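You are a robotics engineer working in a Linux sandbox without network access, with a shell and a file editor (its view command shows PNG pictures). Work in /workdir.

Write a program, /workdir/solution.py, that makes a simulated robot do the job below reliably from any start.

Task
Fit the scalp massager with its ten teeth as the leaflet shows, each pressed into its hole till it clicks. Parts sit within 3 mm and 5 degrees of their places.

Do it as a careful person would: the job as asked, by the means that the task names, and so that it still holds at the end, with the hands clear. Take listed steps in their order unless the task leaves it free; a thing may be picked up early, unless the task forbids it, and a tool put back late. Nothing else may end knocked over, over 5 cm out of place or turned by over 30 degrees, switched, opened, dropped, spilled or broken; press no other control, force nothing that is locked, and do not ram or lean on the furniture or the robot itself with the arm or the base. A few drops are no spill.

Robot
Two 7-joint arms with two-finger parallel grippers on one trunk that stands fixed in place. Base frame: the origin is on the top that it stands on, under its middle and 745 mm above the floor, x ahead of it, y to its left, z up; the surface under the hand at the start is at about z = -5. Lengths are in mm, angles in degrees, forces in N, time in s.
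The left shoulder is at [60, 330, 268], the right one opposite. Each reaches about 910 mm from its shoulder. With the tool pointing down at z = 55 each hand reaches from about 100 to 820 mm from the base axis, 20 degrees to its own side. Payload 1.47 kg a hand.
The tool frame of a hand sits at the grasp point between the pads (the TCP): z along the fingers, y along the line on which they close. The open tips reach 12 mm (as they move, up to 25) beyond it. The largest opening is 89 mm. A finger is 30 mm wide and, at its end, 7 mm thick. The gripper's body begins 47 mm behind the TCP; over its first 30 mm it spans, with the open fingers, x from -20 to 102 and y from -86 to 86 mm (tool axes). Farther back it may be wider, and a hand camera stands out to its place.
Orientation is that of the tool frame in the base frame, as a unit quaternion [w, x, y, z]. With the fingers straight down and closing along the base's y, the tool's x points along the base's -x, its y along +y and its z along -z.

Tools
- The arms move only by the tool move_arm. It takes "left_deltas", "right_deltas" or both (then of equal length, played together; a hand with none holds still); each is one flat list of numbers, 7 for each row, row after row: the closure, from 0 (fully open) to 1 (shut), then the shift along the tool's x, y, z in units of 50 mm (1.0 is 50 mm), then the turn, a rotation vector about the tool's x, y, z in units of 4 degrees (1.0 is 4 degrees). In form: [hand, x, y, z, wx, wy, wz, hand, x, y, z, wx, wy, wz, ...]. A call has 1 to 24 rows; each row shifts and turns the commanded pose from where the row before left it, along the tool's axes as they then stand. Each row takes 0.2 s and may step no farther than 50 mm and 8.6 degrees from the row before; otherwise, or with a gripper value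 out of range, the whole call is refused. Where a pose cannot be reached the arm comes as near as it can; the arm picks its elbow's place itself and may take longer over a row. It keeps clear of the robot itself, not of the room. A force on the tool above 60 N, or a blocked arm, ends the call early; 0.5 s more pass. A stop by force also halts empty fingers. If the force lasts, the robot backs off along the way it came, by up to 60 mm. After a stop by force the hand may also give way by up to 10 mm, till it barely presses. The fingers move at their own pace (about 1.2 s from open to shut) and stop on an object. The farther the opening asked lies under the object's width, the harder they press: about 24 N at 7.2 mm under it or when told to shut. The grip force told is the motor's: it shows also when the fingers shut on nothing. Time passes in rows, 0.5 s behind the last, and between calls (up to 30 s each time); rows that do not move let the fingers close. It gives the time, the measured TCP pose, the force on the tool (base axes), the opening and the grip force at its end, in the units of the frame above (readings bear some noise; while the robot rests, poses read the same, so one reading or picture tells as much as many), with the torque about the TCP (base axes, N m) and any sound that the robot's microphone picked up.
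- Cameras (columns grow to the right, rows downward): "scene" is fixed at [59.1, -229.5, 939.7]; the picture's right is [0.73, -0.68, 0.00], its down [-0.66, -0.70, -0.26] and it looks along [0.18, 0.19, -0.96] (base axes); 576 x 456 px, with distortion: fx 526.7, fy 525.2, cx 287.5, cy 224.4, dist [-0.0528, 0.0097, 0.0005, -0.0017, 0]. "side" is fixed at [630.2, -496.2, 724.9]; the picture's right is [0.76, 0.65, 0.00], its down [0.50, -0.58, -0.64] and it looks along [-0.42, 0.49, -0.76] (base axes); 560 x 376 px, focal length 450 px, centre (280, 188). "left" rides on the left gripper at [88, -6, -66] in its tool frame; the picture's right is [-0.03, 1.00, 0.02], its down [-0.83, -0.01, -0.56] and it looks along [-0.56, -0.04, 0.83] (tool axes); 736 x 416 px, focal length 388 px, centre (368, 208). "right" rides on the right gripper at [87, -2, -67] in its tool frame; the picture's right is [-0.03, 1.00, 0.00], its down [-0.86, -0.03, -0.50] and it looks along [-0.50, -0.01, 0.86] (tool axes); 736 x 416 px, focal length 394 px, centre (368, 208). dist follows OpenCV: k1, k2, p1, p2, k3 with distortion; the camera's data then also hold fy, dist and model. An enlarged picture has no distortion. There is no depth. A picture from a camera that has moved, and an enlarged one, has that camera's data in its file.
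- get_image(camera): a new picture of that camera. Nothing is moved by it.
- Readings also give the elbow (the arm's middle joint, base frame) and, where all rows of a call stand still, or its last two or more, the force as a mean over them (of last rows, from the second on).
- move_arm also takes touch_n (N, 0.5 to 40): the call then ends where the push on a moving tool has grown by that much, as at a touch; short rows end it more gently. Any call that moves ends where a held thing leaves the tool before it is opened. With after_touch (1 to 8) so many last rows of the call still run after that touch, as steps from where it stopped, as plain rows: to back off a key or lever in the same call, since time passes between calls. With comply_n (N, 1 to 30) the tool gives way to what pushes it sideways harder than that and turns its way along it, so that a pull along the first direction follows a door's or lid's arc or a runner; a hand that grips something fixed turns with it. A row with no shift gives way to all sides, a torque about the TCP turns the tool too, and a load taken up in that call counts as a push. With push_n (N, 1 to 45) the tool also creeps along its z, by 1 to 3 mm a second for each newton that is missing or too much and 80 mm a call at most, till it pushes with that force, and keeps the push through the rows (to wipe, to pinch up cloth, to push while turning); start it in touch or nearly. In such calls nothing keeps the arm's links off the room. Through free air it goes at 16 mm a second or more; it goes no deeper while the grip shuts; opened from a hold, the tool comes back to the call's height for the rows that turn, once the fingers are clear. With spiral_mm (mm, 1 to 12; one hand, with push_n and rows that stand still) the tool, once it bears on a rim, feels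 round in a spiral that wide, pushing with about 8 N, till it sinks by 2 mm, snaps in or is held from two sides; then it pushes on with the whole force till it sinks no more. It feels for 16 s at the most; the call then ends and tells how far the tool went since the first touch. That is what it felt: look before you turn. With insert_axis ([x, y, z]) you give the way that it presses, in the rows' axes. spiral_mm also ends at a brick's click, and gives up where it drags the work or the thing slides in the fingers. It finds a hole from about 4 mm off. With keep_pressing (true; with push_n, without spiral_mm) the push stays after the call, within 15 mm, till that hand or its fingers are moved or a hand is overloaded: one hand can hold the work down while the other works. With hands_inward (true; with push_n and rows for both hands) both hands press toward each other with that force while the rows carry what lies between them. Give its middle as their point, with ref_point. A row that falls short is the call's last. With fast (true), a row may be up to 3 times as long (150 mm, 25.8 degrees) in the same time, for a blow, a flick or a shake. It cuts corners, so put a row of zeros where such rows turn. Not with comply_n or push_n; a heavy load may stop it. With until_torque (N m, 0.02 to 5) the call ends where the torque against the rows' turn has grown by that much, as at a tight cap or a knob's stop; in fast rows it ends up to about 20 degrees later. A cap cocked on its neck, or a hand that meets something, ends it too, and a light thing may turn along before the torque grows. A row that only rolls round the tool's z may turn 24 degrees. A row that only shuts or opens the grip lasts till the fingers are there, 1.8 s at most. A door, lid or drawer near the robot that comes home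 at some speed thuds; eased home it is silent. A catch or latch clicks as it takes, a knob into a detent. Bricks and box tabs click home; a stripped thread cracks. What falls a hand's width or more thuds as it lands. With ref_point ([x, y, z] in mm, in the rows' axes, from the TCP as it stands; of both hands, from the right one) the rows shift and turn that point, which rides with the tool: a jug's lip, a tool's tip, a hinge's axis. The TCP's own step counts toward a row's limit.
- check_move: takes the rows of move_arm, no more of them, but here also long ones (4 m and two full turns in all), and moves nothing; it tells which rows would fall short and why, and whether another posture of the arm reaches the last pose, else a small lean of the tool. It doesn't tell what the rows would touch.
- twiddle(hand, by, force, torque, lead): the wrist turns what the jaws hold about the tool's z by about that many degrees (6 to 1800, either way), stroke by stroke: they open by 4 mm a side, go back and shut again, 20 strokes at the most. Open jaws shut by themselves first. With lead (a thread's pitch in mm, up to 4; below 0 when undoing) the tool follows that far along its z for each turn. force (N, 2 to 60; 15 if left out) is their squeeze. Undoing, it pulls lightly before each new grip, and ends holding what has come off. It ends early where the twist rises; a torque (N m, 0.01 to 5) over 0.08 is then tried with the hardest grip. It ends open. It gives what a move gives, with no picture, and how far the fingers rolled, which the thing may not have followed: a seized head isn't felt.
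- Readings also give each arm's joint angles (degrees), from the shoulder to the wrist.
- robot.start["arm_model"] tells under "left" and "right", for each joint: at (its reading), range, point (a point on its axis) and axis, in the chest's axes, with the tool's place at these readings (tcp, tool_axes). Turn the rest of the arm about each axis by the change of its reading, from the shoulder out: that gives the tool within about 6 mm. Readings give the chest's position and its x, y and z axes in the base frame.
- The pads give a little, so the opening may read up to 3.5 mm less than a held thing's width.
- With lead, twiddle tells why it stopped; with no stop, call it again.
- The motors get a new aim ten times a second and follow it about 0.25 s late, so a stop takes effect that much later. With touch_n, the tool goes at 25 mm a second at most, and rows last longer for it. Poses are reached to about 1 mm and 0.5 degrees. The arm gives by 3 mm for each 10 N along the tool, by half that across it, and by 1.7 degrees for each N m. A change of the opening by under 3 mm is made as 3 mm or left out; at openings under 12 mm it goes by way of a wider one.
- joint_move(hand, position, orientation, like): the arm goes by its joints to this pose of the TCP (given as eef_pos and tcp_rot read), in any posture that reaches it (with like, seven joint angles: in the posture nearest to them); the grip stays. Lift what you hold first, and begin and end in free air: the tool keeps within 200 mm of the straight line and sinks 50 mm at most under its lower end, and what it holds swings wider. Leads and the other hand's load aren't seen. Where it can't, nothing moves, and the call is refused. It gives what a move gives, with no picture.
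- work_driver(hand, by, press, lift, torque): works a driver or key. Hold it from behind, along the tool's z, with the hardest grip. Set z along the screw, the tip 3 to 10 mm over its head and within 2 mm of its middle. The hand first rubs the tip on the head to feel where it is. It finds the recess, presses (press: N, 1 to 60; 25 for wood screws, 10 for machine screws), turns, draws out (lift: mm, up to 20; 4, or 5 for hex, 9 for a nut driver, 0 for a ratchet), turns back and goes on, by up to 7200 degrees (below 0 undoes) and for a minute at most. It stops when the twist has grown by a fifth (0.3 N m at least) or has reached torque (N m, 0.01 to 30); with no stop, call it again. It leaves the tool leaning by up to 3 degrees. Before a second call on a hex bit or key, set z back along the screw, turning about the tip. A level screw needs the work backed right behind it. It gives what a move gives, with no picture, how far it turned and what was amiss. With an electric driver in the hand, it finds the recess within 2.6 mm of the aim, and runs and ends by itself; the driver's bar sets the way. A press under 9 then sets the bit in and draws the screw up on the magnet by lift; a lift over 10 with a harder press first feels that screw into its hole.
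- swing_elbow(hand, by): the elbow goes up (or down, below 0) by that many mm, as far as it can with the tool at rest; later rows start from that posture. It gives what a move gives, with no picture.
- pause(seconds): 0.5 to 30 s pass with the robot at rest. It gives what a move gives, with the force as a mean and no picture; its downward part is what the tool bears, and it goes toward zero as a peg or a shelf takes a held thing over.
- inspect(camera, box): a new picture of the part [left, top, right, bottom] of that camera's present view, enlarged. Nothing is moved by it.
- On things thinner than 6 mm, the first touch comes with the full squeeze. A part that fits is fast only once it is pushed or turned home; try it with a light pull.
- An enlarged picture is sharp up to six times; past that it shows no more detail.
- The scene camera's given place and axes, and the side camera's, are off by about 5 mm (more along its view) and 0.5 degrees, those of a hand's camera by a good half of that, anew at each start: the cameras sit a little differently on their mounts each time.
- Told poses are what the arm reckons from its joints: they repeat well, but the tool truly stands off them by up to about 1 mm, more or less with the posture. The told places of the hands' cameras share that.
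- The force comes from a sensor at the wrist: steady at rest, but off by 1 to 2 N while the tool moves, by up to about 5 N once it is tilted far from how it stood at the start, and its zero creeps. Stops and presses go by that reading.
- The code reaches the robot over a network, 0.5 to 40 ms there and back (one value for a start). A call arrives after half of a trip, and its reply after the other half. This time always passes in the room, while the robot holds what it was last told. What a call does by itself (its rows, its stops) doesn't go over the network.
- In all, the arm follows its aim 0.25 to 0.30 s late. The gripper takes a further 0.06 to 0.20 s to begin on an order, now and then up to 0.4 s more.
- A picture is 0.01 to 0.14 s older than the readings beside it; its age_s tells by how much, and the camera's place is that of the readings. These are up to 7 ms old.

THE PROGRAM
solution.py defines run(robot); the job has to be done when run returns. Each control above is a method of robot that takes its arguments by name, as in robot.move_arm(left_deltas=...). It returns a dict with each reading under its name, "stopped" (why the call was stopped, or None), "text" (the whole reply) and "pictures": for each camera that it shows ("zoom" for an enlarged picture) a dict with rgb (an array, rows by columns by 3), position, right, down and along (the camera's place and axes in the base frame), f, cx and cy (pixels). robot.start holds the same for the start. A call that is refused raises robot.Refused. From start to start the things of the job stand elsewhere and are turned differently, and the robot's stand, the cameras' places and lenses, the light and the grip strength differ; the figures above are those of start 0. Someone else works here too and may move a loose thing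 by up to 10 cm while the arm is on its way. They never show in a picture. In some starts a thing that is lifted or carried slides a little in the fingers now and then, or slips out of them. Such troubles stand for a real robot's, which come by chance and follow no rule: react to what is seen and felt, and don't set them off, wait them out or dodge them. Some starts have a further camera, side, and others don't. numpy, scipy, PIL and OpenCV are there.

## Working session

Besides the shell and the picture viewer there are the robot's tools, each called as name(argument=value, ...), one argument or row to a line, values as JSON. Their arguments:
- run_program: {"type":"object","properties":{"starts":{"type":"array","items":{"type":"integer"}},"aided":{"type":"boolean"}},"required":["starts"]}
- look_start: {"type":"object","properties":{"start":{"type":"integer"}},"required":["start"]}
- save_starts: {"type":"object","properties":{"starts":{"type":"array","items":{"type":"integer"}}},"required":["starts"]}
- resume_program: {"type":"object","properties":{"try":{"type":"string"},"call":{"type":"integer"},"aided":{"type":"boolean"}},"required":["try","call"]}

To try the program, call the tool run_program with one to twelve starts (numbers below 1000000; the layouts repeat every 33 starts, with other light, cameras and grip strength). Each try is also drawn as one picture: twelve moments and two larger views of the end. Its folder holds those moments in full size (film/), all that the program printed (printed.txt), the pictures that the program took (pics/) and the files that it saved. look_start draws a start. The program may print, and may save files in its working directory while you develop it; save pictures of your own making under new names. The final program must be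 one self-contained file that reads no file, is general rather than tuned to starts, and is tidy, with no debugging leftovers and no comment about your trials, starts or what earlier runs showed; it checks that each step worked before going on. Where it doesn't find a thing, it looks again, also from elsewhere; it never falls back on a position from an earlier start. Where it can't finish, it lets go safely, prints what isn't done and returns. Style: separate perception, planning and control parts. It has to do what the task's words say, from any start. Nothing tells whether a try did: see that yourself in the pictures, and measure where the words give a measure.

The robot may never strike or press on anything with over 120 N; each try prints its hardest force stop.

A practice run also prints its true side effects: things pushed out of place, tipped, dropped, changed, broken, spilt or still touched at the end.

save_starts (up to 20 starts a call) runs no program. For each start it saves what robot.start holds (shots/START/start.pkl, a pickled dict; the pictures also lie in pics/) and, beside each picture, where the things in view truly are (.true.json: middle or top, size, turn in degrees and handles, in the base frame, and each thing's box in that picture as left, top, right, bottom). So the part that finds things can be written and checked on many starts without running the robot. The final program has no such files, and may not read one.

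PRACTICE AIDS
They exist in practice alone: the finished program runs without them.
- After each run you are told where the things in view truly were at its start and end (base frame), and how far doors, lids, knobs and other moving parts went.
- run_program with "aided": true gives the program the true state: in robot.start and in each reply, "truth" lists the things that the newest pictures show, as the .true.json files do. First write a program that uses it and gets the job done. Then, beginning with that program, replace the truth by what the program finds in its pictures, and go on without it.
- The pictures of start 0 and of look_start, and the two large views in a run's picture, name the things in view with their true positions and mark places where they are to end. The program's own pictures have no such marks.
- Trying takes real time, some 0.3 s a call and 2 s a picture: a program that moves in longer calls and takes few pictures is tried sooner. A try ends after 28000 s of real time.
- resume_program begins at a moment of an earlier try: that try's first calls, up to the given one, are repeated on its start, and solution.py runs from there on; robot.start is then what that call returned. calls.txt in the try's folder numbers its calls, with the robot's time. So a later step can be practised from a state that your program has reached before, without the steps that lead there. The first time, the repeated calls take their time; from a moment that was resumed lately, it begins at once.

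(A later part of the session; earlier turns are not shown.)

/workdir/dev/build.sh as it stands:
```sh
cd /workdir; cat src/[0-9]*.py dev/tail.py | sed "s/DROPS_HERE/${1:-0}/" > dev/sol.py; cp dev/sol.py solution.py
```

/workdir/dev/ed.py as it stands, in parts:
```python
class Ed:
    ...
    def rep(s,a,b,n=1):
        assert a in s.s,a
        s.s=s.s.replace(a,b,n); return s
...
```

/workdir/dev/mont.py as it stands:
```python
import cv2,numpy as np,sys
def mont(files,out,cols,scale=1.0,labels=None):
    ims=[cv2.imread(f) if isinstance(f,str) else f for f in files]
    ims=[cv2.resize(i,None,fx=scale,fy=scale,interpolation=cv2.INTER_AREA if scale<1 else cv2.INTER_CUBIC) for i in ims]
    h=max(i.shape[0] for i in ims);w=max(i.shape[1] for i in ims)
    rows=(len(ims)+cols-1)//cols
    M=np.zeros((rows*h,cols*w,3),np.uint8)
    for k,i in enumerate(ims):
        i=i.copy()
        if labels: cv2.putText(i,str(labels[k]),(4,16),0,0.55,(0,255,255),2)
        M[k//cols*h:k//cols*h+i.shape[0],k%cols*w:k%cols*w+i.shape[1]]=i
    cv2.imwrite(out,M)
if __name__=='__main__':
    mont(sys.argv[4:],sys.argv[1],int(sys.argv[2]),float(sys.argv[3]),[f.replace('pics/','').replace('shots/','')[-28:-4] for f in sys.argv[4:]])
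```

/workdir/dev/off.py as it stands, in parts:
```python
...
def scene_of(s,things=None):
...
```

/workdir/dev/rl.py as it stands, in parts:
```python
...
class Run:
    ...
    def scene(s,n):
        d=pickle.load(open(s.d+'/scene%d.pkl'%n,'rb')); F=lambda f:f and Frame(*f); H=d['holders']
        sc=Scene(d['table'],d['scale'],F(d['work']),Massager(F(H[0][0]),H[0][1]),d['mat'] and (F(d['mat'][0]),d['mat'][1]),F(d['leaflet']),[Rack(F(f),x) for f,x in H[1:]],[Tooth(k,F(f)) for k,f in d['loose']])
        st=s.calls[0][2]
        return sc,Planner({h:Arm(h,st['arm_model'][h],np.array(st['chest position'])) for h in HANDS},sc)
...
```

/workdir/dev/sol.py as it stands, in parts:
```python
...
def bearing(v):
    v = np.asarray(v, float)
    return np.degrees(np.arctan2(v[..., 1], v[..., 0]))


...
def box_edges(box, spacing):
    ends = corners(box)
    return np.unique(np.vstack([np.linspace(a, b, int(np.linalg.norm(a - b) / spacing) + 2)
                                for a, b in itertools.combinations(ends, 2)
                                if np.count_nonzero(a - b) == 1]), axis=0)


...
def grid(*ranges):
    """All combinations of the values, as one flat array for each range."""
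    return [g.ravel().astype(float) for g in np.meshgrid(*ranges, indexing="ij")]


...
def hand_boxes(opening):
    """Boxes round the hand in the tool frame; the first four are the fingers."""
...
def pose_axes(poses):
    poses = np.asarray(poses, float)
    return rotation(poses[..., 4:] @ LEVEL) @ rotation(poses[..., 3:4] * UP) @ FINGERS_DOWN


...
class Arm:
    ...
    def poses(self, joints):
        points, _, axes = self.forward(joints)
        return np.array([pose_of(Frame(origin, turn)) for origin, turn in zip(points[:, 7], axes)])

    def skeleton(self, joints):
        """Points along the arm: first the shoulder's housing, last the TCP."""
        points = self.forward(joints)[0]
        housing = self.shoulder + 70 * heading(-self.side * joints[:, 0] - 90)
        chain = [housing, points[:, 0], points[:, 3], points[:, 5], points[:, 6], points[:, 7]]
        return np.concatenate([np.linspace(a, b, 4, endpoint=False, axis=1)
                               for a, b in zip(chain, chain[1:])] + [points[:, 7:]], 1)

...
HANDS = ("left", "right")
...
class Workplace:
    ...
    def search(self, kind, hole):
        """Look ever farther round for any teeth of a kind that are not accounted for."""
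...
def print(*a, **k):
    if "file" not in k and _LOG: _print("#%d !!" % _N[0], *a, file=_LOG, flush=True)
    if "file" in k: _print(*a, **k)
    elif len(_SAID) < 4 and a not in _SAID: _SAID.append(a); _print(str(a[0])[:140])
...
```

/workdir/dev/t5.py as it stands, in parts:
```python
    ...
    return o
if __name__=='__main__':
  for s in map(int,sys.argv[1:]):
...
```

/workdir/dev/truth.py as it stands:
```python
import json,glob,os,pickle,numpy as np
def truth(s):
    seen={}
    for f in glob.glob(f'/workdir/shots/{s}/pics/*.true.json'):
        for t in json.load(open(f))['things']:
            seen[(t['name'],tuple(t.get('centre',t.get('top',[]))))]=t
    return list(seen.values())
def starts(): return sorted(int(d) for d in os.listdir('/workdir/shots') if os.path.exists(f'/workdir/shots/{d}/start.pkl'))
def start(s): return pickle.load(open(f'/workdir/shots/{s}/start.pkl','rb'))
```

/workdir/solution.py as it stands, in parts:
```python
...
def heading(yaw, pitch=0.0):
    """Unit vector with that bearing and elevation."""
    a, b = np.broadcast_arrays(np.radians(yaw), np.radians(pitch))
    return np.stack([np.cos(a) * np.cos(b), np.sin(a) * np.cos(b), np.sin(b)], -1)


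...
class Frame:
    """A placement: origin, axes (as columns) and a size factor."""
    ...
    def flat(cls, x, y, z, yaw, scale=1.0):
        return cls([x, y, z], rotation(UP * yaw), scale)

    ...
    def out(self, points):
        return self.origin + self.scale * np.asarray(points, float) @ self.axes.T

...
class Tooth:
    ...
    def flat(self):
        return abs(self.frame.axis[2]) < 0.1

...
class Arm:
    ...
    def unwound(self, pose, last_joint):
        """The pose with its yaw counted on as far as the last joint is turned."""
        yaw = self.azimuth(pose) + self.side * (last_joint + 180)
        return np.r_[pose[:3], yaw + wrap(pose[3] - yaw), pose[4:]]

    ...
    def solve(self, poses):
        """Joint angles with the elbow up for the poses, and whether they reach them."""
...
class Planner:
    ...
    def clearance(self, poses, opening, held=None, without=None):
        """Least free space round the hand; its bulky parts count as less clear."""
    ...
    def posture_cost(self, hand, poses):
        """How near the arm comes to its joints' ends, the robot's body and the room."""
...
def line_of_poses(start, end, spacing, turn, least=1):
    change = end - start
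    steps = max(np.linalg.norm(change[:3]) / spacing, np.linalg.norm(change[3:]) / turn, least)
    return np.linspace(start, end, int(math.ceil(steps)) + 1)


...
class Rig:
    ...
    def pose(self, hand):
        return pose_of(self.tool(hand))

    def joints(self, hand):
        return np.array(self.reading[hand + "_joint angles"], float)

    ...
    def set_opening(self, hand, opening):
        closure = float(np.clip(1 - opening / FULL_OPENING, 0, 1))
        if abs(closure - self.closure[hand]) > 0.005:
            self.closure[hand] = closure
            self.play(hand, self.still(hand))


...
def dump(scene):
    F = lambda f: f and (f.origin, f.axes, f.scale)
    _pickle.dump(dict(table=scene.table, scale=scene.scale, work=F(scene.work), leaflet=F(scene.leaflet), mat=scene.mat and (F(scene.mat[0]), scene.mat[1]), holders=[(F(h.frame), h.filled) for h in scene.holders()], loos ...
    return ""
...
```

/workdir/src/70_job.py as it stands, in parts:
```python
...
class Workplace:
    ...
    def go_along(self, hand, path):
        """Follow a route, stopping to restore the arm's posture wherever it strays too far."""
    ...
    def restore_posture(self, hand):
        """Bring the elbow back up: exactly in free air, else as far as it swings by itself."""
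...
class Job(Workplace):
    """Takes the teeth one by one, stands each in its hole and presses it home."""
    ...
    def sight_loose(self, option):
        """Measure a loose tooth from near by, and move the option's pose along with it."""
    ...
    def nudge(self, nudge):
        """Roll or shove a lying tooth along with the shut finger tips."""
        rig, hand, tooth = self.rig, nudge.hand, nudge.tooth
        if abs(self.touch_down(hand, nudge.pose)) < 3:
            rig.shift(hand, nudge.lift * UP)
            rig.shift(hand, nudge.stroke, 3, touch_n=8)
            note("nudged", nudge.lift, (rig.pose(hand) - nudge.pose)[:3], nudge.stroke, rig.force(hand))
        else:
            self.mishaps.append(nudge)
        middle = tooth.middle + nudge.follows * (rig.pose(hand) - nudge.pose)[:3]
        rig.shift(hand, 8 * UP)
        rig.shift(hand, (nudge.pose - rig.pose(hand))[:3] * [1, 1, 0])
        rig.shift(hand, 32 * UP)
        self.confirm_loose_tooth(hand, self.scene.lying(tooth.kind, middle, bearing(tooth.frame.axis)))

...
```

```bash
cd /workdir && cat dev/rl.py dev/ed.py; grep -v "fingers\|  F \|guess" runs/018_start17/log.txt | awk -F'[# ]' '$2>=130 && $2<=215' | sed 's/hand would fall short: row [0-9, ]*//; s/the arm would meet//' | cut -c1-150 | grep -v "  check\|posture\|elbow" | head -50
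```

```text
from off import *
class Run:
    def __init__(s,name):
        r,st=name.split('_'); s.d='/workdir/runs/%03d_start%s'%(int(r),st)
        s.calls,s.views=pickle.load(open(s.d+'/calls.pkl','rb'))
    def view(s,n,cam=None):
        (n,cam),=[k for k in s.views if k[0]==n and cam in (None,k[1])]
        m=pickle.loads(s.views[n,cam]); pic=dict(m['pic'],rgb=cv2.imread('%s/v%03d_%s.png'%(s.d,n,cam))[...,::-1].copy())
        v=View(pic); v.camera=Frame(m['origin'],v.camera.axes); v.white=m['white']; v.name=cam
        if m['tool']:
            v.tool=Frame(*m['tool']); v.opening=m['opening']
            v.blocked=v.cover([v.tool.out(corners(b)) for b in hand_boxes(m['opening'])[:4]],2)
        return v
    def tool(s,n,hand):
        while hand+'_eef_pos' not in s.calls[n][2]: n-=1
        r=s.calls[n][2]; w,x,y,z=r[hand+'_tcp_rot']
        return Frame(r[hand+'_eef_pos'],Rotation.from_quat([x,y,z,w]).as_matrix())
    def scene(s,n):
        d=pickle.load(open(s.d+'/scene%d.pkl'%n,'rb')); F=lambda f:f and Frame(*f); H=d['holders']
        sc=Scene(d['table'],d['scale'],F(d['work']),Massager(F(H[0][0]),H[0][1]),d['mat'] and (F(d['mat'][0]),d['mat'][1]),F(d['leaflet']),[Rack(F(f),x) for f,x in H[1:]],[Tooth(k,F(f)) for k,f in d['loose']])
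        st=s.calls[0][2]
        return sc,Planner({h:Arm(h,st['arm_model'][h],np.array(st['chest position'])) for h in HANDS},sc)
    def truth(s,n,name='tooth'):
        return [t for t in s.calls[n][2].get('truth') or [] if name in t['name'] and 'rack' not in t['name'].replace(name,'',name!='tooth')]
def overlay(v,solids_cols,gamma=0.7):
    im=np.uint8(255*(v.rgb[...,::-1]/255)**gamma).copy()
    for solids,col in solids_cols:
        for so in solids:
            cv2.polylines(im,[cv2.convexHull(np.int32(v.project(so)*16))],True,col,1,cv2.LINE_AA,4)
    return im
from mont import mont
class Ed:
    def __init__(s,p): s.p='/workdir/src/'+p; s.s=open(s.p).read()
    def rep(s,a,b,n=1):
        assert a in s.s,a
        s.s=s.s.replace(a,b,n); return s
    def span(s,a,b,new):
        i=s.s.index(a); j=s.s.index(b,i) if b else len(s.s); s.s=s.s[:i]+new+s.s[j:]; return s
    def __enter__(s): return s
    def __exit__(s,t,*a):
        if t is None: open(s.p,'w').write(s.s)
#132 option Drag left 11.7 [270.0 298.5 67.0 180.0 0 12.0] 24.0 [0 0 21.8] True
#136 sight 2 [264.5 300.0 12.3] [-0.996 1.5 0.103] [0.811 0.491] 152
#139 grip 9.2 9.7 [-0.2 0.1 -0.3] [0.206 0.205 -0.529]
#140 dragged [32.0 5.2 -0.1] [-0.2 -0.4 0.1]
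#143 sight 2 [293.6 304.6 13.1] [-2.8 -0.626 0.837] [0.812 0.271] 153
#143 option Pick left 8.7 [155.0 352.4 23.4 70.6 -37.7 13.3] 24.0 [-12.1 0 21.8] False
#146 option Pick left 8.5 [155.6 358.1 23.5 77.6 -39.1 8.6] 24.0 [-12.1 0 21.8] False
#149 option Nudge left 10.9 [159.5 351.2 26.7 167.6 -39.1 8.6] 0  
#153 option Nudge left 11.6 [165.3 345.2 26.7 -37.4 -31.8 24.3] 0  
#156 option Pick left 9.0 [153.8 346.9 23.2 70.6 -37.7 13.3] 24.0 [-12.1 0 21.8] False
#159 option Nudge left 11.2 [161.4 350.8 26.7 167.6 -39.1 8.6] 0  
#162 option Pick left 9.1 [153.8 346.9 23.3 70.6 -37.7 13.3] 17.0 [-12.1 0 21.9] False
#165 option Nudge left 11.5 [163.4 350.4 26.7 167.6 -39.1 8.6] 0  
#175 touch -1.5 [0.2 -0.4 0.5]
#177 nudged -1.2 [7.3 -1.19 -1.5] [7.8 -1.7 0] [0.1 0.6 3.7]
#180 option Nudge left 11.6 [165.3 345.2 26.7 -37.4 -31.8 24.3] 0  
#183 option Nudge left 10.9 [159.5 351.2 26.7 167.6 -39.1 8.6] 0  
#186 option Pick left 8.5 [155.6 358.1 23.5 77.6 -39.1 8.6] 24.0 [-12.1 0 21.8] False
#189 option Nudge left 11.2 [161.4 350.8 26.7 167.6 -39.1 8.6] 0  
#192 option Pick left 8.7 [155.0 352.4 23.4 70.6 -37.7 13.3] 24.0 [-12.1 0 21.8] False
#195 option Nudge left 11.5 [163.4 350.4 26.7 167.6 -39.1 8.6] 0  
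#202 touch -1.6 [-0.1 -0.3 0.6]
#204 nudged -1.2 [7.4 -1.8 -1.8] [7.8 -1.7 0] [0.3 0 3.8]
#207 option Nudge left 11.6 [165.3 345.2 26.7 -37.4 -31.8 24.3] 0  
#210 option Nudge left 10.9 [159.5 351.2 26.7 167.6 -39.1 8.6] 0  
#213 option Pick left 8.5 [155.6 358.1 23.5 77.6 -39.1 8.6] 24.0 [-12.1 0 21.8] False
```

```bash
cd /workdir/dev && python - <<'E'
from ed import Ed
with Ed('70_job.py') as e:
    e.rep('''        rig, hand, tooth = self.rig, nudge.hand, nudge.tooth
        if abs''','''        self.sight_loose(nudge)
        rig, hand, tooth = self.rig, nudge.hand, nudge.tooth
        if abs''')
E
cat > probe.py <<'E'

import pickle
def note(*a): pass
def run(robot):
    job=Job(robot); rig=job.rig; out=[]; rng=np.random.default_rng(1)
    job.scene.work=Frame.flat(300,0,0,-90)
    def goto(hand,pose):
        arm=job.arms[hand]; s=arm.unwound(rig.pose(hand),rig.joints(hand)[6]); g=arm.unwound(np.array(pose,float),arm.solve(np.array([pose],float))[0][0,6])
        job.go_along(hand,line_of_poses(s,g,10,3)); job.restore_posture(hand)
    def probe(hand,azs,n):
        arm=job.arms[hand]; k=0
        while k<n:
            az=rng.uniform(*azs); yaw=rng.uniform(0,360); lean=rng.choice([0,15,30,40,60])*heading(rng.uniform(0,360))[:2]; op=rng.choice([0,24])
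            z=rng.choice([20,20,60])
            path=np.array([[*(np.array([60,330,z])+r*heading(az)),yaw,*lean] for r in np.arange(200,70,-6)])
            q,ok=arm.solve(path)
            if not ok[:8].all() or np.abs(q[:8,6]).max()>160 or job.planner.clearance(path[:6],op).min()<0 or np.isinf(job.planner.posture_cost(hand,path[:4])).any(): continue
            k+=1
            s=arm.unwound(rig.pose(hand),rig.joints(hand)[6]); path[:,3]=arm.unwound(path[0],q[0,6])[3]
            rig.closure[hand]=1-op/89
            rows=rig.rows(hand,np.vstack([s,(s+path[0])/2,path]))
            r=robot.check_move(**{hand+'_deltas':[float(v) for v in rows.ravel()]})
            out.append((hand,op,path,r['text'],rig.joints('left'),rig.joints('right')))
        rig.closure[hand]=1
    rig.set_opening('left',0); rig.set_opening('right',0)
    goto('left',[300,330,170,180,0,0])
    probe('left',(-70,50),220)
    goto('left',[0,740,300,280,0,0])
    goto('right',[280,200,170,200,0,0])
    probe('right',(-70,30),130)
    pickle.dump(out,open('probe.pkl','wb'))
E
cd /workdir && cat src/[0-9]*.py dev/probe.py > solution.py
```

```text
(no output)
```

run_program(
  starts=[0],
  aided=true,
)

```text
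start 0: the program ran to its end; ended at 57 s after 364 calls; force stops 0; side effects: none; picture: runs/019_start0/film.png
truly, at the start (base frame, mm): long wooden tooth middle [328.0, -315.0, 33.0], turned 98.0 degrees; medium wooden tooth middle [231.0, -302.0, 29.0], turned -104.0 degrees; short wooden tooth middle [192.0, 67.0, 0.0], turned 173.0 degrees; medium wooden tooth middle [317.0, 120.0, 29.0], turned -27.0 degrees; long wooden tooth middle [268.0, 116.0, 33.0], turned -114.0 degrees; long wooden tooth middle [298.0, -352.0, 33.0], turned 164.0 degrees; medium wooden tooth middle [296.0, 78.0, 29.0], turned 138.0 degrees; short wooden tooth middle [373.0, 80.0, 0.0], turned -172.0 degrees; medium wooden tooth middle [280.0, -308.0, 29.0], turned -13.0 degrees; long wooden tooth middle [250.0, -345.0, 33.0], turned -121.0 degrees; leaflet middle [541.0, -190.0, 121.0], turned -99.0 degrees; tooth rack middle [270.0, 96.0, 4.0], turned -85.0 degrees; wooden massager back middle [311.0, -116.0, 7.0], turned -91.0 degrees; tooth rack middle [277.0, -328.0, 4.0], turned -98.0 degrees; green rubber mat middle [311.0, -117.0, -3.0], turned -91.0 degrees; muslin middle [270.0, 385.0, 16.0], its own corners [[353.0, 337.0, -5.0], [319.0, 447.0, -4.0], [216.0, 433.0, -5.0], [246.0, 257.0, -5.0]], 21% lying open
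truly, at the end (base frame, mm): long wooden tooth middle [328.0, -315.0, 33.0], turned 98.0 degrees; medium wooden tooth middle [231.0, -302.0, 29.0], turned -104.0 degrees; short wooden tooth middle [192.0, 67.0, 0.0], turned 173.0 degrees; medium wooden tooth middle [317.0, 120.0, 29.0], turned -27.0 degrees; long wooden tooth middle [268.0, 116.0, 33.0], turned -114.0 degrees; long wooden tooth middle [298.0, -352.0, 33.0], turned 164.0 degrees; medium wooden tooth middle [296.0, 78.0, 29.0], turned 138.0 degrees; short wooden tooth middle [373.0, 80.0, 0.0], turned -172.0 degrees; medium wooden tooth middle [280.0, -308.0, 29.0], turned -13.0 degrees; long wooden tooth middle [250.0, -345.0, 33.0], turned -121.0 degrees; tooth rack middle [270.0, 96.0, 4.0], turned -85.0 degrees; muslin middle [270.0, 385.0, 16.0], its own corners [[353.0, 337.0, -5.0], [319.0, 447.0, -4.0], [216.0, 433.0, -5.0], [246.0, 257.0, -5.0]], 21% lying open; wooden massager back middle [311.0, -116.0, 7.0], turned -91.0 degrees; small steel beaker middle [141.0, 495.0, 20.0], turned -39.0 degrees; orange rice basket middle [61.0, 525.0, 16.0], turned -85.0 degrees; green rubber mat middle [311.0, -117.0, -3.0], turned -91.0 degrees
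```

```bash
cd /workdir && sh dev/build.sh && cd dev && cat > t18.py <<'E'
from off import *
import re,collections
D=pickle.load(open('../runs/019_start0/probe.pkl','rb'))
sc,P,st=scene_of(0)
C=collections.Counter(); recs=[]
for hand,op,path,text,ql,qr in D:
    m=re.search(r'\(row (\d+): ([^;]*);.*?; (.{22})',text)
    C[hand,m and m[2],m and m[3]]+=1
    if m and "body" in m[2] or not m: recs.append((hand,op,path,int(m[1])-2 if m else len(path)))
for k,v in C.items(): print(k,v)
def feats(hand,op,poses):
    ax=pose_axes(poses); out=[]
    for b in hand_boxes(op):
        p=box_edges(b,5)@np.swapaxes(ax,1,2)+poses[:,None,:3]
        out.append(np.hypot(np.linalg.norm(p[...,:2]-[60,330],axis=-1),np.maximum(p[...,2]-268,0)).min(1))
    out=np.array(out); sk=P.arms[hand].skeleton(P.arms[hand].solve(poses)[0])
    d=np.hypot(np.linalg.norm(sk[...,:2]-[60,330],axis=-1),np.maximum(sk[...,2]-268,0))
    return np.c_[out[:4].min(0),out[4:].T,d[:,12],d[:,16]]
if __name__=='__main__':
    np.set_printoptions(precision=0)
    for hand in HANDS:
        print(hand,'fing knuck body b2 wrist cam brk J6 J7')
        R=[r for r in recs if r[0]==hand]; print(collections.Counter(r[3] for r in R))
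        for h,op,path,k in [r for r in R if 0<r[3]<len(r[2])][:22]:
            print(op,path[k],feats(h,op,path[k:k+1])[0])
E
python t18.py
```

```text
('left', "the arm would meet the robot's body", 'no clear posture reach') 209
('left', 'joint 2, 4 at its end (1 is at the shoulder)', 'no clear posture reach') 9
('left', 'joint 4, 7 at its end (1 is at the shoulder)', 'no clear posture reach') 2
('right', 'the arm would meet the other arm', 'no clear posture reach') 72
('right', "the arm would meet the robot's body", 'no clear posture reach') 58
left fing knuck body b2 wrist cam brk J6 J7
Counter({16: 65, 17: 55, 15: 21, 18: 20, 14: 12, 13: 9, 12: 7, 9: 5, 11: 3, 10: 3, 19: 3, 7: 2, 3: 1, 6: 1, 21: 1, 8: 1})
0 [148. 386.  60. 213.  -3.  40.] [ 77. 101. 115. 112. 156. 188. 171. 199. 194.]
24 [162. 352.  60. 283.  22.  56.] [ 70.  92. 105. 127. 198. 142. 152. 268. 224.]
0 [154. 358.  60. 301.  13.  59.] [ 75.  93. 105. 119. 190. 126. 142. 265. 221.]
0 [117. 243.  60.  73. -12.  28.] [ 84.  66.  58.  55.  94. 142. 124. 114. 138.]
24 [149. 385.  60.  45.  23.  55.] [ 77. 100. 113. 112. 172.  71.  95. 249. 209.]
0 [164. 278.  60. 231. -29.  27.] [101.  82.  76.  76. 115. 143. 140. 164. 170.]
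24 [164. 335.  60. 290. -26.  30.] [ 71.  73.  78.  98. 154. 116. 128. 193. 189.]
0 [140. 273.  60. 282.  36.  18.] [ 72.  81.  92.  92. 142.  62.  83. 194. 189.]
0 [152. 333.  20.  94. -10.  39.] [ 71.  79.  82.  95. 153. 126. 129. 191. 187.]
0 [164. 321.  60. 154.  11.  10.] [ 82.  83.  89.  75.  90. 176. 148.  97. 136.]
0 [129. 400.  60. 233. -11.  59.] [ 69. 102. 121. 126. 188. 177. 170. 261. 217.]
24 [155. 355.  60. 111.  -2.  30.] [ 69.  66.  67.  85. 131. 131. 129. 161. 172.]
0 [108. 252.  60. 136.  31. -25.] [ 72.  72.  75.  62. 101. 166. 140. 152. 154.]
0 [158. 295.  60.   9.  20.  35.] [ 75.  94. 106. 104. 152.  66.  90. 206. 199.]
0 [174. 286.  60. 175. -39.   7.] [103.  98. 100.  83.  87. 190. 156. 123. 141.]
24 [155. 288.  60.  85.  15.   3.] [ 76.  56.  50.  54.  71. 139. 124.  90. 131.]
24 [175. 313.  60. 285. -30.   5.] [ 87.  65.  56.  69.  94.  99. 108. 108. 138.]
24 [150. 382.  60. 336. -57.  20.] [ 70.  87. 100. 116. 190. 112. 133. 263. 220.]
24 [174. 373.  60.  28.  26.  31.] [100. 109. 117. 105. 138.  47.  73. 186. 189.]
0 [161. 251.  20. -39.  50. -34.] [111. 111. 114. 101. 143.  42.  68. 222. 188.]
0 [173. 284.  60.  76. -53.  27.] [106.  89.  84.  91. 143. 117. 127. 217. 185.]
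0 [160. 223.  60. 132. -56.  23.] [120. 103.  93.  75.  93. 186. 159. 166. 149.]
right fing knuck body b2 wrist cam brk J6 J7
Counter({16: 9, 13: 8, 14: 7, 17: 4, 19: 4, 12: 4, 6: 4, 18: 3, 11: 2, 10: 2, 15: 2, 9: 2, 5: 2, 4: 2, 7: 1, 8: 1, 2: 1})
0 [  99.  240.   60. -253.   -4.   30.] [ 80.  79.  81.  64.  80. 171. 141. 190. 138.]
0 [ 112.  261.   20. -175.   38.   11.] [ 60.  67.  72.  79. 136. 147. 137. 204. 179.]
0 [ 164.  332.   60. -290.   17.   36.] [ 79.  85.  89. 100. 158. 115. 130. 231. 195.]
0 [ 156.  312.   60. -115.   21.   34.] [ 74.  81.  85.  98. 156. 142. 140. 229. 191.]
24 [134. 240.  60. -65.  47. -37.] [ 91.  95. 110. 108. 155.  43.  68. 253. 191.]
0 [ 122.  225.   20. -190.    0.    0.] [102.  82.  72.  57.  59. 165. 140. 188. 122.]
0 [ 134.  233.   20. -155.    0.   -0.] [107.  83.  68.  67.  74. 137. 123. 184. 122.]
24 [ 136.  227.   20. -120.   -0.   -0.] [ 99.  76.  65.  66.  73.  97. 105. 190. 128.]
0 [ 108.  251.   60. -284.   13.   38.] [ 66.  70.  74.  76. 131. 158. 142. 232. 177.]
0 [ 183.  383.   60. -120.   60.   -2.] [107.  81.  67.  58. 102. 136. 128. 222. 142.]
0 [ 144.  268.   60. -257.   15.   58.] [ 74. 103. 119. 127. 197. 182. 174. 299. 230.]
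24 [134. 183.  20. -72.  -0.   0.] [146. 142. 142. 123. 117.  56.  73. 231. 164.]
24 [115. 182.  20. -96.   0.  -0.] [134. 123. 122. 104. 100.  60.  78. 228. 158.]
0 [108. 259.  60.  67.  30. -26.] [ 67.  53.  58.  55. 101. 138. 125. 218. 145.]
0 [147. 191.  20. -44.   0.  -0.] [146. 139. 139. 120. 114.  56.  74. 227. 164.]
0 [158. 296.  60.  16.  18.  24.] [ 78.  84.  90.  83. 122.  65.  83. 215. 177.]
0 [118. 209.  20. -27.   0.   0.] [114.  98.  92.  74.  71.  59.  71. 203. 134.]
0 [ 196.  298.   60. -110.   25.  -31.] [118.  87.  58.  47.  50.  86.  86. 192. 112.]
24 [ 164.  322.   60. -303.   26.   30.] [ 70.  73.  78.  93. 151. 105. 122. 223. 190.]
24 [ 128.  229.   20. -153.   -0.   -0.] [ 97.  73.  60.  69.  76. 131. 120. 186. 122.]
24 [ 174.  351.   60. -166.   40.    2.] [ 96.  88.  84.  67.  82. 180. 148. 155. 141.]
0 [ 144.  368.   60. -150.   48.   36.] [ 73.  77.  84.  77. 135. 171. 146. 212. 175.]
```

```bash
cd /workdir/dev && cat > t19.py <<'E'
from t18 import *
ok=np.vstack([p[:k] for h,op,p,k in recs if k>0]); bad=np.array([p[k] for h,op,p,k in recs if 0<k<len(p)]); hb=np.array([h for h,op,p,k in recs if 0<k<len(p)])
pts=np.column_stack(grid(np.arange(-40,101,10),np.arange(-60,61,10),np.arange(-260,21,10)))
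def dist(poses):
    p=pts@np.swapaxes(pose_axes(poses),1,2)+poses[:,None,:3]
    return np.hypot(np.linalg.norm(p[...,:2]-[60,330],axis=-1),np.maximum(p[...,2]-268,0))
R=dist(ok).min(0); B=dist(bad)<R
left=np.ones(len(bad),bool)
for _ in range(9):
    i=np.argmax(B[left].sum(0)); print(pts[i],R[i].round(1),B[left,i].sum()); left&=~B[:,i]
print(left.sum(),len(bad),collections.Counter(hb[left]))
for z in range(-260,21,20): i=np.flatnonzero((pts==[0,0,z]).all(1))[0]; print(z,R[i].round(),end=' | ')
i=np.flatnonzero((pts==[90,0,-70]).all(1))[0]; print(R[i])
import matplotlib; matplotlib.use('Agg'); import matplotlib.pyplot as plt
E
python t19.py 2>&1 | grep -v "Trace\|File\|import\|Module\|\^"; python - <<'E'
import sys; sys.path.insert(0,'/workdir/dev')
from t18 import *
im=np.full((500,400,3),255,np.uint8)
for h,op,p,k in recs:
    if 0<k<len(p):
        q=(p[k,:2]-[60,330])*2; cv2.circle(im,(int(q[0]),int(220-q[1])),2,(0,0,255) if p[k,2]>40 else (255,0,0),-1)
cv2.circle(im,(0,220),200,(0,0,0),1)
cv2.imwrite('/workdir/dev/m.png',im)
E
```

```text
('left', "the arm would meet the robot's body", 'no clear posture reach') 209
('left', 'joint 2, 4 at its end (1 is at the shoulder)', 'no clear posture reach') 9
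('left', 'joint 4, 7 at its end (1 is at the shoulder)', 'no clear posture reach') 2
('right', 'the arm would meet the other arm', 'no clear posture reach') 72
('right', "the arm would meet the robot's body", 'no clear posture reach') 58
[-10.   0.   0.] 84.7 13
[ 80.   0. -90.] 88.0 13
[-30. -60. -70.] 59.1 11
[-10.  60. -60.] 63.8 11
[ 20. -60. -60.] 61.8 10
[50. 30. 20.] 43.8 10
[ 70.   0. -30.] 66.8 9
[-40.  20. -90.] 78.3 8
[100. -30. -80.] 61.0 8
174 267 Counter({np.str_('left'): 148, np.str_('right'): 26})
-260 117.0 | -240 116.0 | -220 116.0 | -200 116.0 | -180 116.0 | -160 116.0 | -140 114.0 | -120 114.0 | -100 114.0 | -80 113.0 | -60 107.0 | -40 102.0 | -20 94.0 | 0 80.0 | 20 67.0 | 73.70828031295997
('left', "the arm would meet the robot's body", 'no clear posture reach') 209
('left', 'joint 2, 4 at its end (1 is at the shoulder)', 'no clear posture reach') 9
('left', 'joint 4, 7 at its end (1 is at the shoulder)', 'no clear posture reach') 2
('right', 'the arm would meet the other arm', 'no clear posture reach') 72
('right', "the arm would meet the robot's body", 'no clear posture reach') 58
```

View /workdir/dev/m.png

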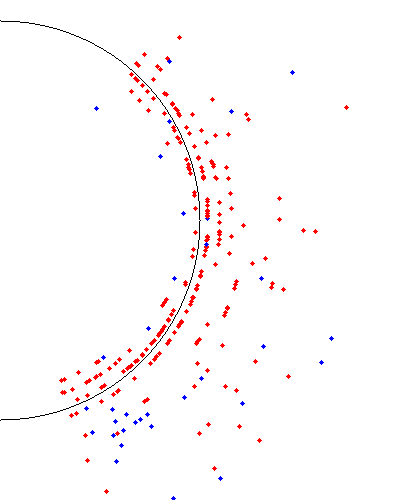

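```bash
cd /workdir/dev && cat > t19.py <<'E'
from t18 import *
def pts(op,poses,sel):
    b=np.vstack([box_edges(b,6) for b in hand_boxes(op)[sel]])
    return b@np.swapaxes(pose_axes(poses),1,2)+poses[:,None,:3]-[60,330,0]
for name,sel in (('fing',slice(0,4)),('body',slice(4,7)),('wrist',slice(7,8)),('cam',slice(8,10))):
    p=np.vstack([pts(op,p[:k],sel).reshape(-1,3) for h,op,p,k in recs if k>0]); r=np.hypot(p[:,0],p[:,1]); az=bearing(p)
    for a0,a1 in ((-120,-45),(-45,-15),(-15,15),(15,90)):
        print(name,a0,[int(min([199]+list(r[(np.abs(p[:,2]-z)<10)&(az>a0)&(az<a1)]))) for z in range(0,280,20)])
E
python t19.py | tail -16
```

```text
fing -120 [65, 68, 61, 62, 66, 73, 199, 199, 199, 199, 199, 199, 199, 199]
fing -45 [71, 76, 67, 69, 71, 82, 199, 199, 199, 199, 199, 199, 199, 199]
fing -15 [70, 64, 73, 72, 77, 87, 199, 199, 199, 199, 199, 199, 199, 199]
fing 15 [54, 51, 69, 72, 77, 82, 199, 199, 199, 199, 199, 199, 199, 199]
body -120 [102, 95, 79, 66, 58, 51, 53, 49, 48, 49, 51, 71, 199, 199]
body -45 [108, 110, 76, 70, 58, 58, 52, 51, 52, 51, 59, 72, 199, 199]
body -15 [199, 108, 89, 75, 62, 59, 60, 62, 65, 65, 71, 80, 199, 199]
body 15 [85, 83, 79, 71, 66, 60, 59, 54, 57, 63, 78, 82, 199, 199]
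wrist -120 [199, 199, 199, 129, 122, 107, 98, 94, 54, 54, 54, 54, 61, 60]
wrist -45 [199, 199, 199, 199, 162, 127, 107, 103, 60, 59, 65, 60, 62, 82]
wrist -15 [199, 199, 199, 188, 153, 133, 119, 99, 96, 106, 87, 81, 83, 89]
wrist 15 [199, 199, 199, 158, 146, 120, 102, 97, 88, 92, 91, 87, 89, 95]
cam -120 [127, 81, 55, 45, 48, 45, 48, 39, 42, 53, 87, 199, 199, 199]
cam -45 [199, 88, 78, 65, 65, 48, 52, 48, 52, 67, 82, 199, 199, 199]
cam -15 [169, 81, 70, 62, 73, 55, 51, 50, 59, 64, 71, 199, 199, 199]
cam 15 [102, 82, 70, 59, 50, 52, 46, 46, 51, 62, 70, 199, 199, 199]
```

```bash
cd /workdir/dev && ls ../runs/018_start17/ ../runs/018_start17/pics | grep -v "^v" | head -20; python - <<'E'
import cv2,glob,numpy as np
fs=[f for s in (4,16,17,18,19,50,51,83) for f in glob.glob(f'/workdir/shots/{s}/pics/*side.png')][:2]
cv2.imwrite('/workdir/dev/m.png',np.hstack([cv2.imread(f) for f in fs])); print(fs)
E
```

```text
../runs/018_start17/:
calls.pkl
calls.txt
film
film.png
log.txt
pics
printed.txt
solution.py

../runs/018_start17/pics:
000_left.json
000_left.png
000_right.json
000_right.png
000_scene.json
000_scene.png
000_side.json
000_side.png
004_right.json
['/workdir/shots/4/pics/000_side.png', '/workdir/shots/16/pics/000_side.png']
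```

View /workdir/dev/m.png

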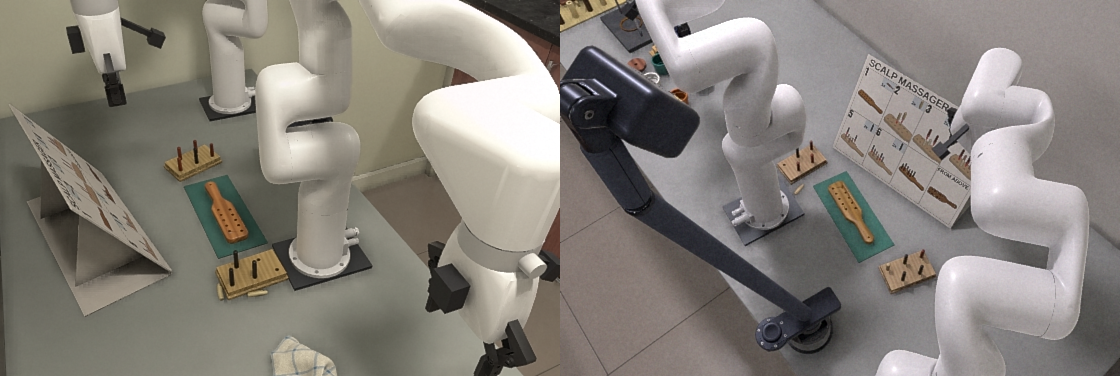

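```bash
cd /workdir/dev && cat > t19.py <<'E'
from t18 import *
R=[r for r in recs if 0<r[3]<len(r[2])]
lastok=np.array([p[k-1] for h,op,p,k in R]); bad=np.array([p[k] for h,op,p,k in R])
def rad(poses,boxes):
    out=[]
    for b in boxes:
        p=box_edges(b,6)@np.swapaxes(pose_axes(poses),1,2)+poses[:,None,:3]-[60,330,0]
        out.append(np.hypot(np.hypot(p[...,0],p[...,1]),np.maximum(p[...,2]-268,0)).min(1))
    return np.array(out).T
for op in (0,50,89):
    r=rad(lastok,hand_boxes(op)); print(op,np.percentile(r.min(1),[0,10,25,50,75,90,100]),np.bincount(r.argmin(1)))
# finger-limited cases: dependence on direction of the column in tool axes
r=rad(lastok,hand_boxes(0)); sel=(r[:,4:].min(1)>80)
d=((np.array([60,330,0])-lastok[:,:3])*[1,1,0])[:,None]@pose_axes(lastok); d=d[:,0]
for i in np.flatnonzero(sel)[np.argsort(np.abs(d[sel,1]))][::2]: print(d[i].round(),np.linalg.norm(d[i]).round(),bearing(lastok[i,:2]-[60,330]).round(),R[i][1],lastok[i,2],end=' ; ')
E
python t19.py | tail -4
```

```text
0 [39.4 55.8 63.8 73.3 80.6 84.1 94.4] [42 38  0  0  7 46 70  4 60]
50 [39.4 49.9 54.6 62.8 71.5 79.8 94.4] [50 42  0  0 25 55 34  4 57]
89 [27.4 39.1 46.  59.5 71.3 82.3 95.6] [53 42  0  0 20 58 32  4 58]
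[66. -1. 80.] 104.0 43.0 24 60.0 ; [75.  6. 80.] 110.0 -33.0 0 60.0 ; [-94.   8.  43.] 104.0 -46.0 24 60.0 ; [-101.   12.   41.] 110.0 -10.0 24 60.0 ; [-72.  14.  74.] 104.0 -51.0 0 60.0 ; [-95. -17.  54.] 110.0 -16.0 24 60.0 ; [-98. -19.  46.] 110.0 34.0 0 60.0 ; [-108.  -20.    3.] 110.0 -55.0 0 60.0 ; [69. 21. 91.] 116.0 11.0 24 60.0 ; [48. 26. 95.] 110.0 37.0 0 60.0 ; [-112.  -26.  -17.] 116.0 -4.0 0 60.0 ; [-80. -27.  49.] 98.0 -61.0 24 60.0 ; [-69.  28.  54.] 92.0 22.0 0 20.0 ; [-119.  -28.   -0.] 122.0 3.0 0 60.0 ; [-124.  -29.  -15.] 128.0 -21.0 0 60.0 ; [-98. -31.  17.] 104.0 46.0 0 60.0 ; [ 48. -31.  94.] 110.0 -29.0 24 60.0 ; [-89. -33.  25.] 98.0 -28.0 0 60.0 ; [-72. -34.  67.] 104.0 -58.0 0 60.0 ; [-37. -38.  90.] 104.0 -49.0 24 60.0 ; [94. 40. 42.] 110.0 -14.0 0 60.0 ; [ 53. -41.  87.] 110.0 -26.0 24 60.0 ; [-37.  43.  94.] 110.0 14.0 0 60.0 ; [-84.  45.  41.] 104.0 -41.0 24 60.0 ; [-72.  46.  70.] 110.0 -35.0 0 60.0 ; [ 68. -47.  73.] 110.0 30.0 24 60.0 ; [-27.  48.  95.] 110.0 -29.0 0 60.0 ; [-79.  50.  45.] 104.0 -31.0 24 60.0 ; [-15.  51.  90.] 104.0 -64.0 24 60.0 ; [-20. -52.  88.] 104.0 -33.0 24 60.0 ; [-16.  53.  95.] 110.0 -6.0 24 60.0 ; [-60. -56.  73.] 110.0 -5.0 0 60.0 ; [-74. -60.  41.] 104.0 38.0 0 60.0 ; [-132.   63.  -43.] 152.0 -26.0 0 20.0 ; [ -2. -64.  82.] 104.0 41.0 0 60.0 ; [ -5. -68.  79.] 104.0 16.0 0 60.0 ; [-51. -68.  70.] 110.0 -8.0 24 60.0 ; [ 71. -69.  48.] 110.0 21.0 24 60.0 ; [-33. -74.  65.] 104.0 -39.0 24 60.0 ; [ 4. 76. 62.] 98.0 -36.0 0 20.0 ; [56. 76. 57.] 110.0 -5.0 24 60.0 ; [ -1. -78.  59.] 98.0 -57.0 24 60.0 ; [ 15. -78.  67.] 104.0 3.0 24 60.0 ; [41. 80. 64.] 110.0 1.0 0 60.0 ; [ 5. 81. 54.] 98.0 44.0 0 60.0 ; [-2. 82. 64.] 104.0 25.0 24 60.0 ; [-40.  85.  45.] 104.0 -38.0 0 60.0 ; [-18.  89.  51.] 104.0 7.0 24 60.0 ;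 [-7. 90. 51.] 104.0 15.0 24 60.0 ; [ 81. -99.  -5.] 128.0 -14.0 0 60.0 ; [-23. 125.   9.] 128.0 -22.0 0 60.0 ; [129. 136. -49.] 194.0 -64.0 0 60.0 ; 
```

```bash
cd /workdir/dev && sed -i 's/z=rng.choice(\[20,20,60\])/z=rng.choice([8,16,22,28,40])/; s/for r in np.arange(200,70,-6)/for r in np.r_[200,170,150,np.arange(130,75,-3)]/; s/ or job.planner.clearance(path\[:6\],op).min()<0 or np.isinf(job.planner.posture_cost(hand,path\[:4\])).any()/ or job.planner.clearance(raised(path[:5],30),op).min()<0 or np.isinf(job.planner.posture_cost(hand,path[:5])).any()/; s/probe(.left.,(-70,50),220)/probe("left",(-80,60),330)/; /goto(.left.,\[0,740/d; /goto(.right.,\[280/d; /probe(.right./d' probe.py && cd /workdir && cat src/[0-9]*.py dev/probe.py > solution.py
```

```text
(no output)
```

run_program(
  starts=[0],
  aided=true,
)

```text
start 0: the program ran to its end; ended at 34 s after 335 calls; force stops 0; side effects: none; picture: runs/020_start0/film.png
truly, at the start (base frame, mm): long wooden tooth middle [328.0, -315.0, 33.0], turned 98.0 degrees; medium wooden tooth middle [231.0, -302.0, 29.0], turned -104.0 degrees; short wooden tooth middle [192.0, 67.0, 0.0], turned 173.0 degrees; medium wooden tooth middle [317.0, 120.0, 29.0], turned -27.0 degrees; long wooden tooth middle [268.0, 116.0, 33.0], turned -114.0 degrees; long wooden tooth middle [298.0, -352.0, 33.0], turned 164.0 degrees; medium wooden tooth middle [296.0, 78.0, 29.0], turned 138.0 degrees; short wooden tooth middle [373.0, 80.0, 0.0], turned -172.0 degrees; medium wooden tooth middle [280.0, -308.0, 29.0], turned -13.0 degrees; long wooden tooth middle [250.0, -345.0, 33.0], turned -121.0 degrees; leaflet middle [541.0, -190.0, 121.0], turned -99.0 degrees; tooth rack middle [270.0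, 96.0, 4.0], turned -85.0 degrees; wooden massager back middle [311.0, -116.0, 7.0], turned -91.0 degrees; tooth rack middle [277.0, -328.0, 4.0], turned -98.0 degrees; green rubber mat middle [311.0, -117.0, -3.0], turned -91.0 degrees; muslin middle [270.0, 385.0, 16.0], its own corners [[353.0, 337.0, -5.0], [319.0, 447.0, -4.0], [216.0, 433.0, -5.0], [246.0, 257.0, -5.0]], 21% lying open
truly, at the end (base frame, mm): long wooden tooth middle [328.0, -315.0, 33.0], turned 98.0 degrees; medium wooden tooth middle [231.0, -302.0, 29.0], turned -104.0 degrees; short wooden tooth middle [192.0, 67.0, 0.0], turned 173.0 degrees; medium wooden tooth middle [317.0, 120.0, 29.0], turned -27.0 degrees; long wooden tooth middle [268.0, 116.0, 33.0], turned -114.0 degrees; long wooden tooth middle [298.0, -352.0, 33.0], turned 164.0 degrees; medium wooden tooth middle [296.0, 78.0, 29.0], turned 138.0 degrees; short wooden tooth middle [373.0, 80.0, 0.0], turned -172.0 degrees; medium wooden tooth middle [280.0, -308.0, 29.0], turned -13.0 degrees; long wooden tooth middle [250.0, -345.0, 33.0], turned -121.0 degrees; muslin middle [270.0, 385.0, 16.0], its own corners [[353.0, 337.0, -5.0], [319.0, 447.0, -4.0], [216.0, 433.0, -5.0], [246.0, 257.0, -5.0]], 21% lying open; small steel beaker middle [141.0, 495.0, 20.0], turned -39.0 degrees; tooth rack middle [270.0, 96.0, 4.0], turned -85.0 degrees; leaflet middle [541.0, -190.0, 121.0], turned -99.0 degrees; tooth rack middle [277.0, -328.0, 4.0], turned -98.0 degrees; orange rice basket middle [61.0, 525.0, 16.0], turned -85.0 degrees
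```

```bash
cd /workdir && sh dev/build.sh && cd dev && cat > t19.py <<'E'
from t18 import *
from scipy.optimize import least_squares
for hand,op,path,text,ql,qr in pickle.load(open('../runs/020_start0/probe.pkl','rb')):
    m=re.search(r'\(row (\d+): ([^;]*);',text)
    if m and "body" in m[2] or not m: recs.append((hand,op,path,int(m[1])-2 if m else len(path)))
R=[r for r in recs if 0<r[3]<len(r[2]) and r[2][r[3],1]>215]
ok=np.vstack([p[max(k-2,0):k] for h,op,p,k in R]); bad=np.array([p[k] for h,op,p,k in R])
AX=[(pose_axes(p),p[:,:3]-[60,330,0]) for p in (ok,bad)]
H0=np.array([(0,0,0,35),(0,30,-70,35),(0,-30,-70,35),(0,0,-110,50),(0,0,-170,50),(0,0,-230,50),(70,0,-80,20)],float); B0=np.array([(0,0,20,60),(0,0,70,65),(0,0,130,55),(0,0,200,55),(0,0,260,55)],float)
def gap(x,A):
    H=x[:H0.size].reshape(-1,4);B=x[H0.size:].reshape(-1,4)
    p=H[:,:3]@np.swapaxes(A[0],1,2)+A[1][:,None]
    return (np.linalg.norm(p[:,:,None]-B[:,:3],axis=-1)-H[:,3,None]-B[:,3]).min((1,2))
x0=np.r_[H0.ravel(),B0.ravel()]
if __name__=='__main__':
  best=None
  for t in range(6):
    r=least_squares(lambda x:np.r_[np.maximum(0.5-gap(x,AX[0]),0),np.maximum(gap(x,AX[1])+0.5,0),0.03*(x-x0)],x0+np.random.normal(0,5*(t>0),x0.size),loss='soft_l1',max_nfev=60)
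    if best is None or r.cost<best.cost: best=r
  x=best.x; print(best.cost,x.reshape(-1,4).round().tolist()); print(np.percentile(gap(x,AX[0]),[0,1,5,20]),np.percentile(gap(x,AX[1]),[80,95,99,100]))
  for z in (8,16,22,28,40,60):
    r=np.array([np.linalg.norm(p[k-1,:2]-[60,330]) for h,op,p,k in R if p[k,2]==z]); print(z,np.percentile(r,[0,10,25,50]))
E
python t19.py | tail -8
```

```text
366.5167261599006 [[-0.0, -0.0, 7.0, 28.0], [2.0, 34.0, -51.0, 28.0], [2.0, -31.0, -52.0, 31.0], [-22.0, 1.0, -100.0, 45.0], [0.0, -0.0, -170.0, 50.0], [-0.0, 0.0, -230.0, 50.0], [84.0, 1.0, -79.0, 28.0], [-6.0, -2.0, 21.0, 49.0], [16.0, 0.0, 68.0, 60.0], [8.0, 4.0, 137.0, 56.0], [-0.0, 0.0, 200.0, 55.0], [0.0, -0.0, 260.0, 55.0]]
[-5.7 -3.7 -1.3  1.2] [0.2 2.5 5.2 7.7]
8 [ 79.  85.  91. 100.]
16 [ 82.  85.  88. 100.]
22 [79.  87.4 91.  94. ]
28 [82. 91. 94. 97.]
40 [ 91.  97. 100. 103.]
60 [ 92.  98. 104. 110.]
```

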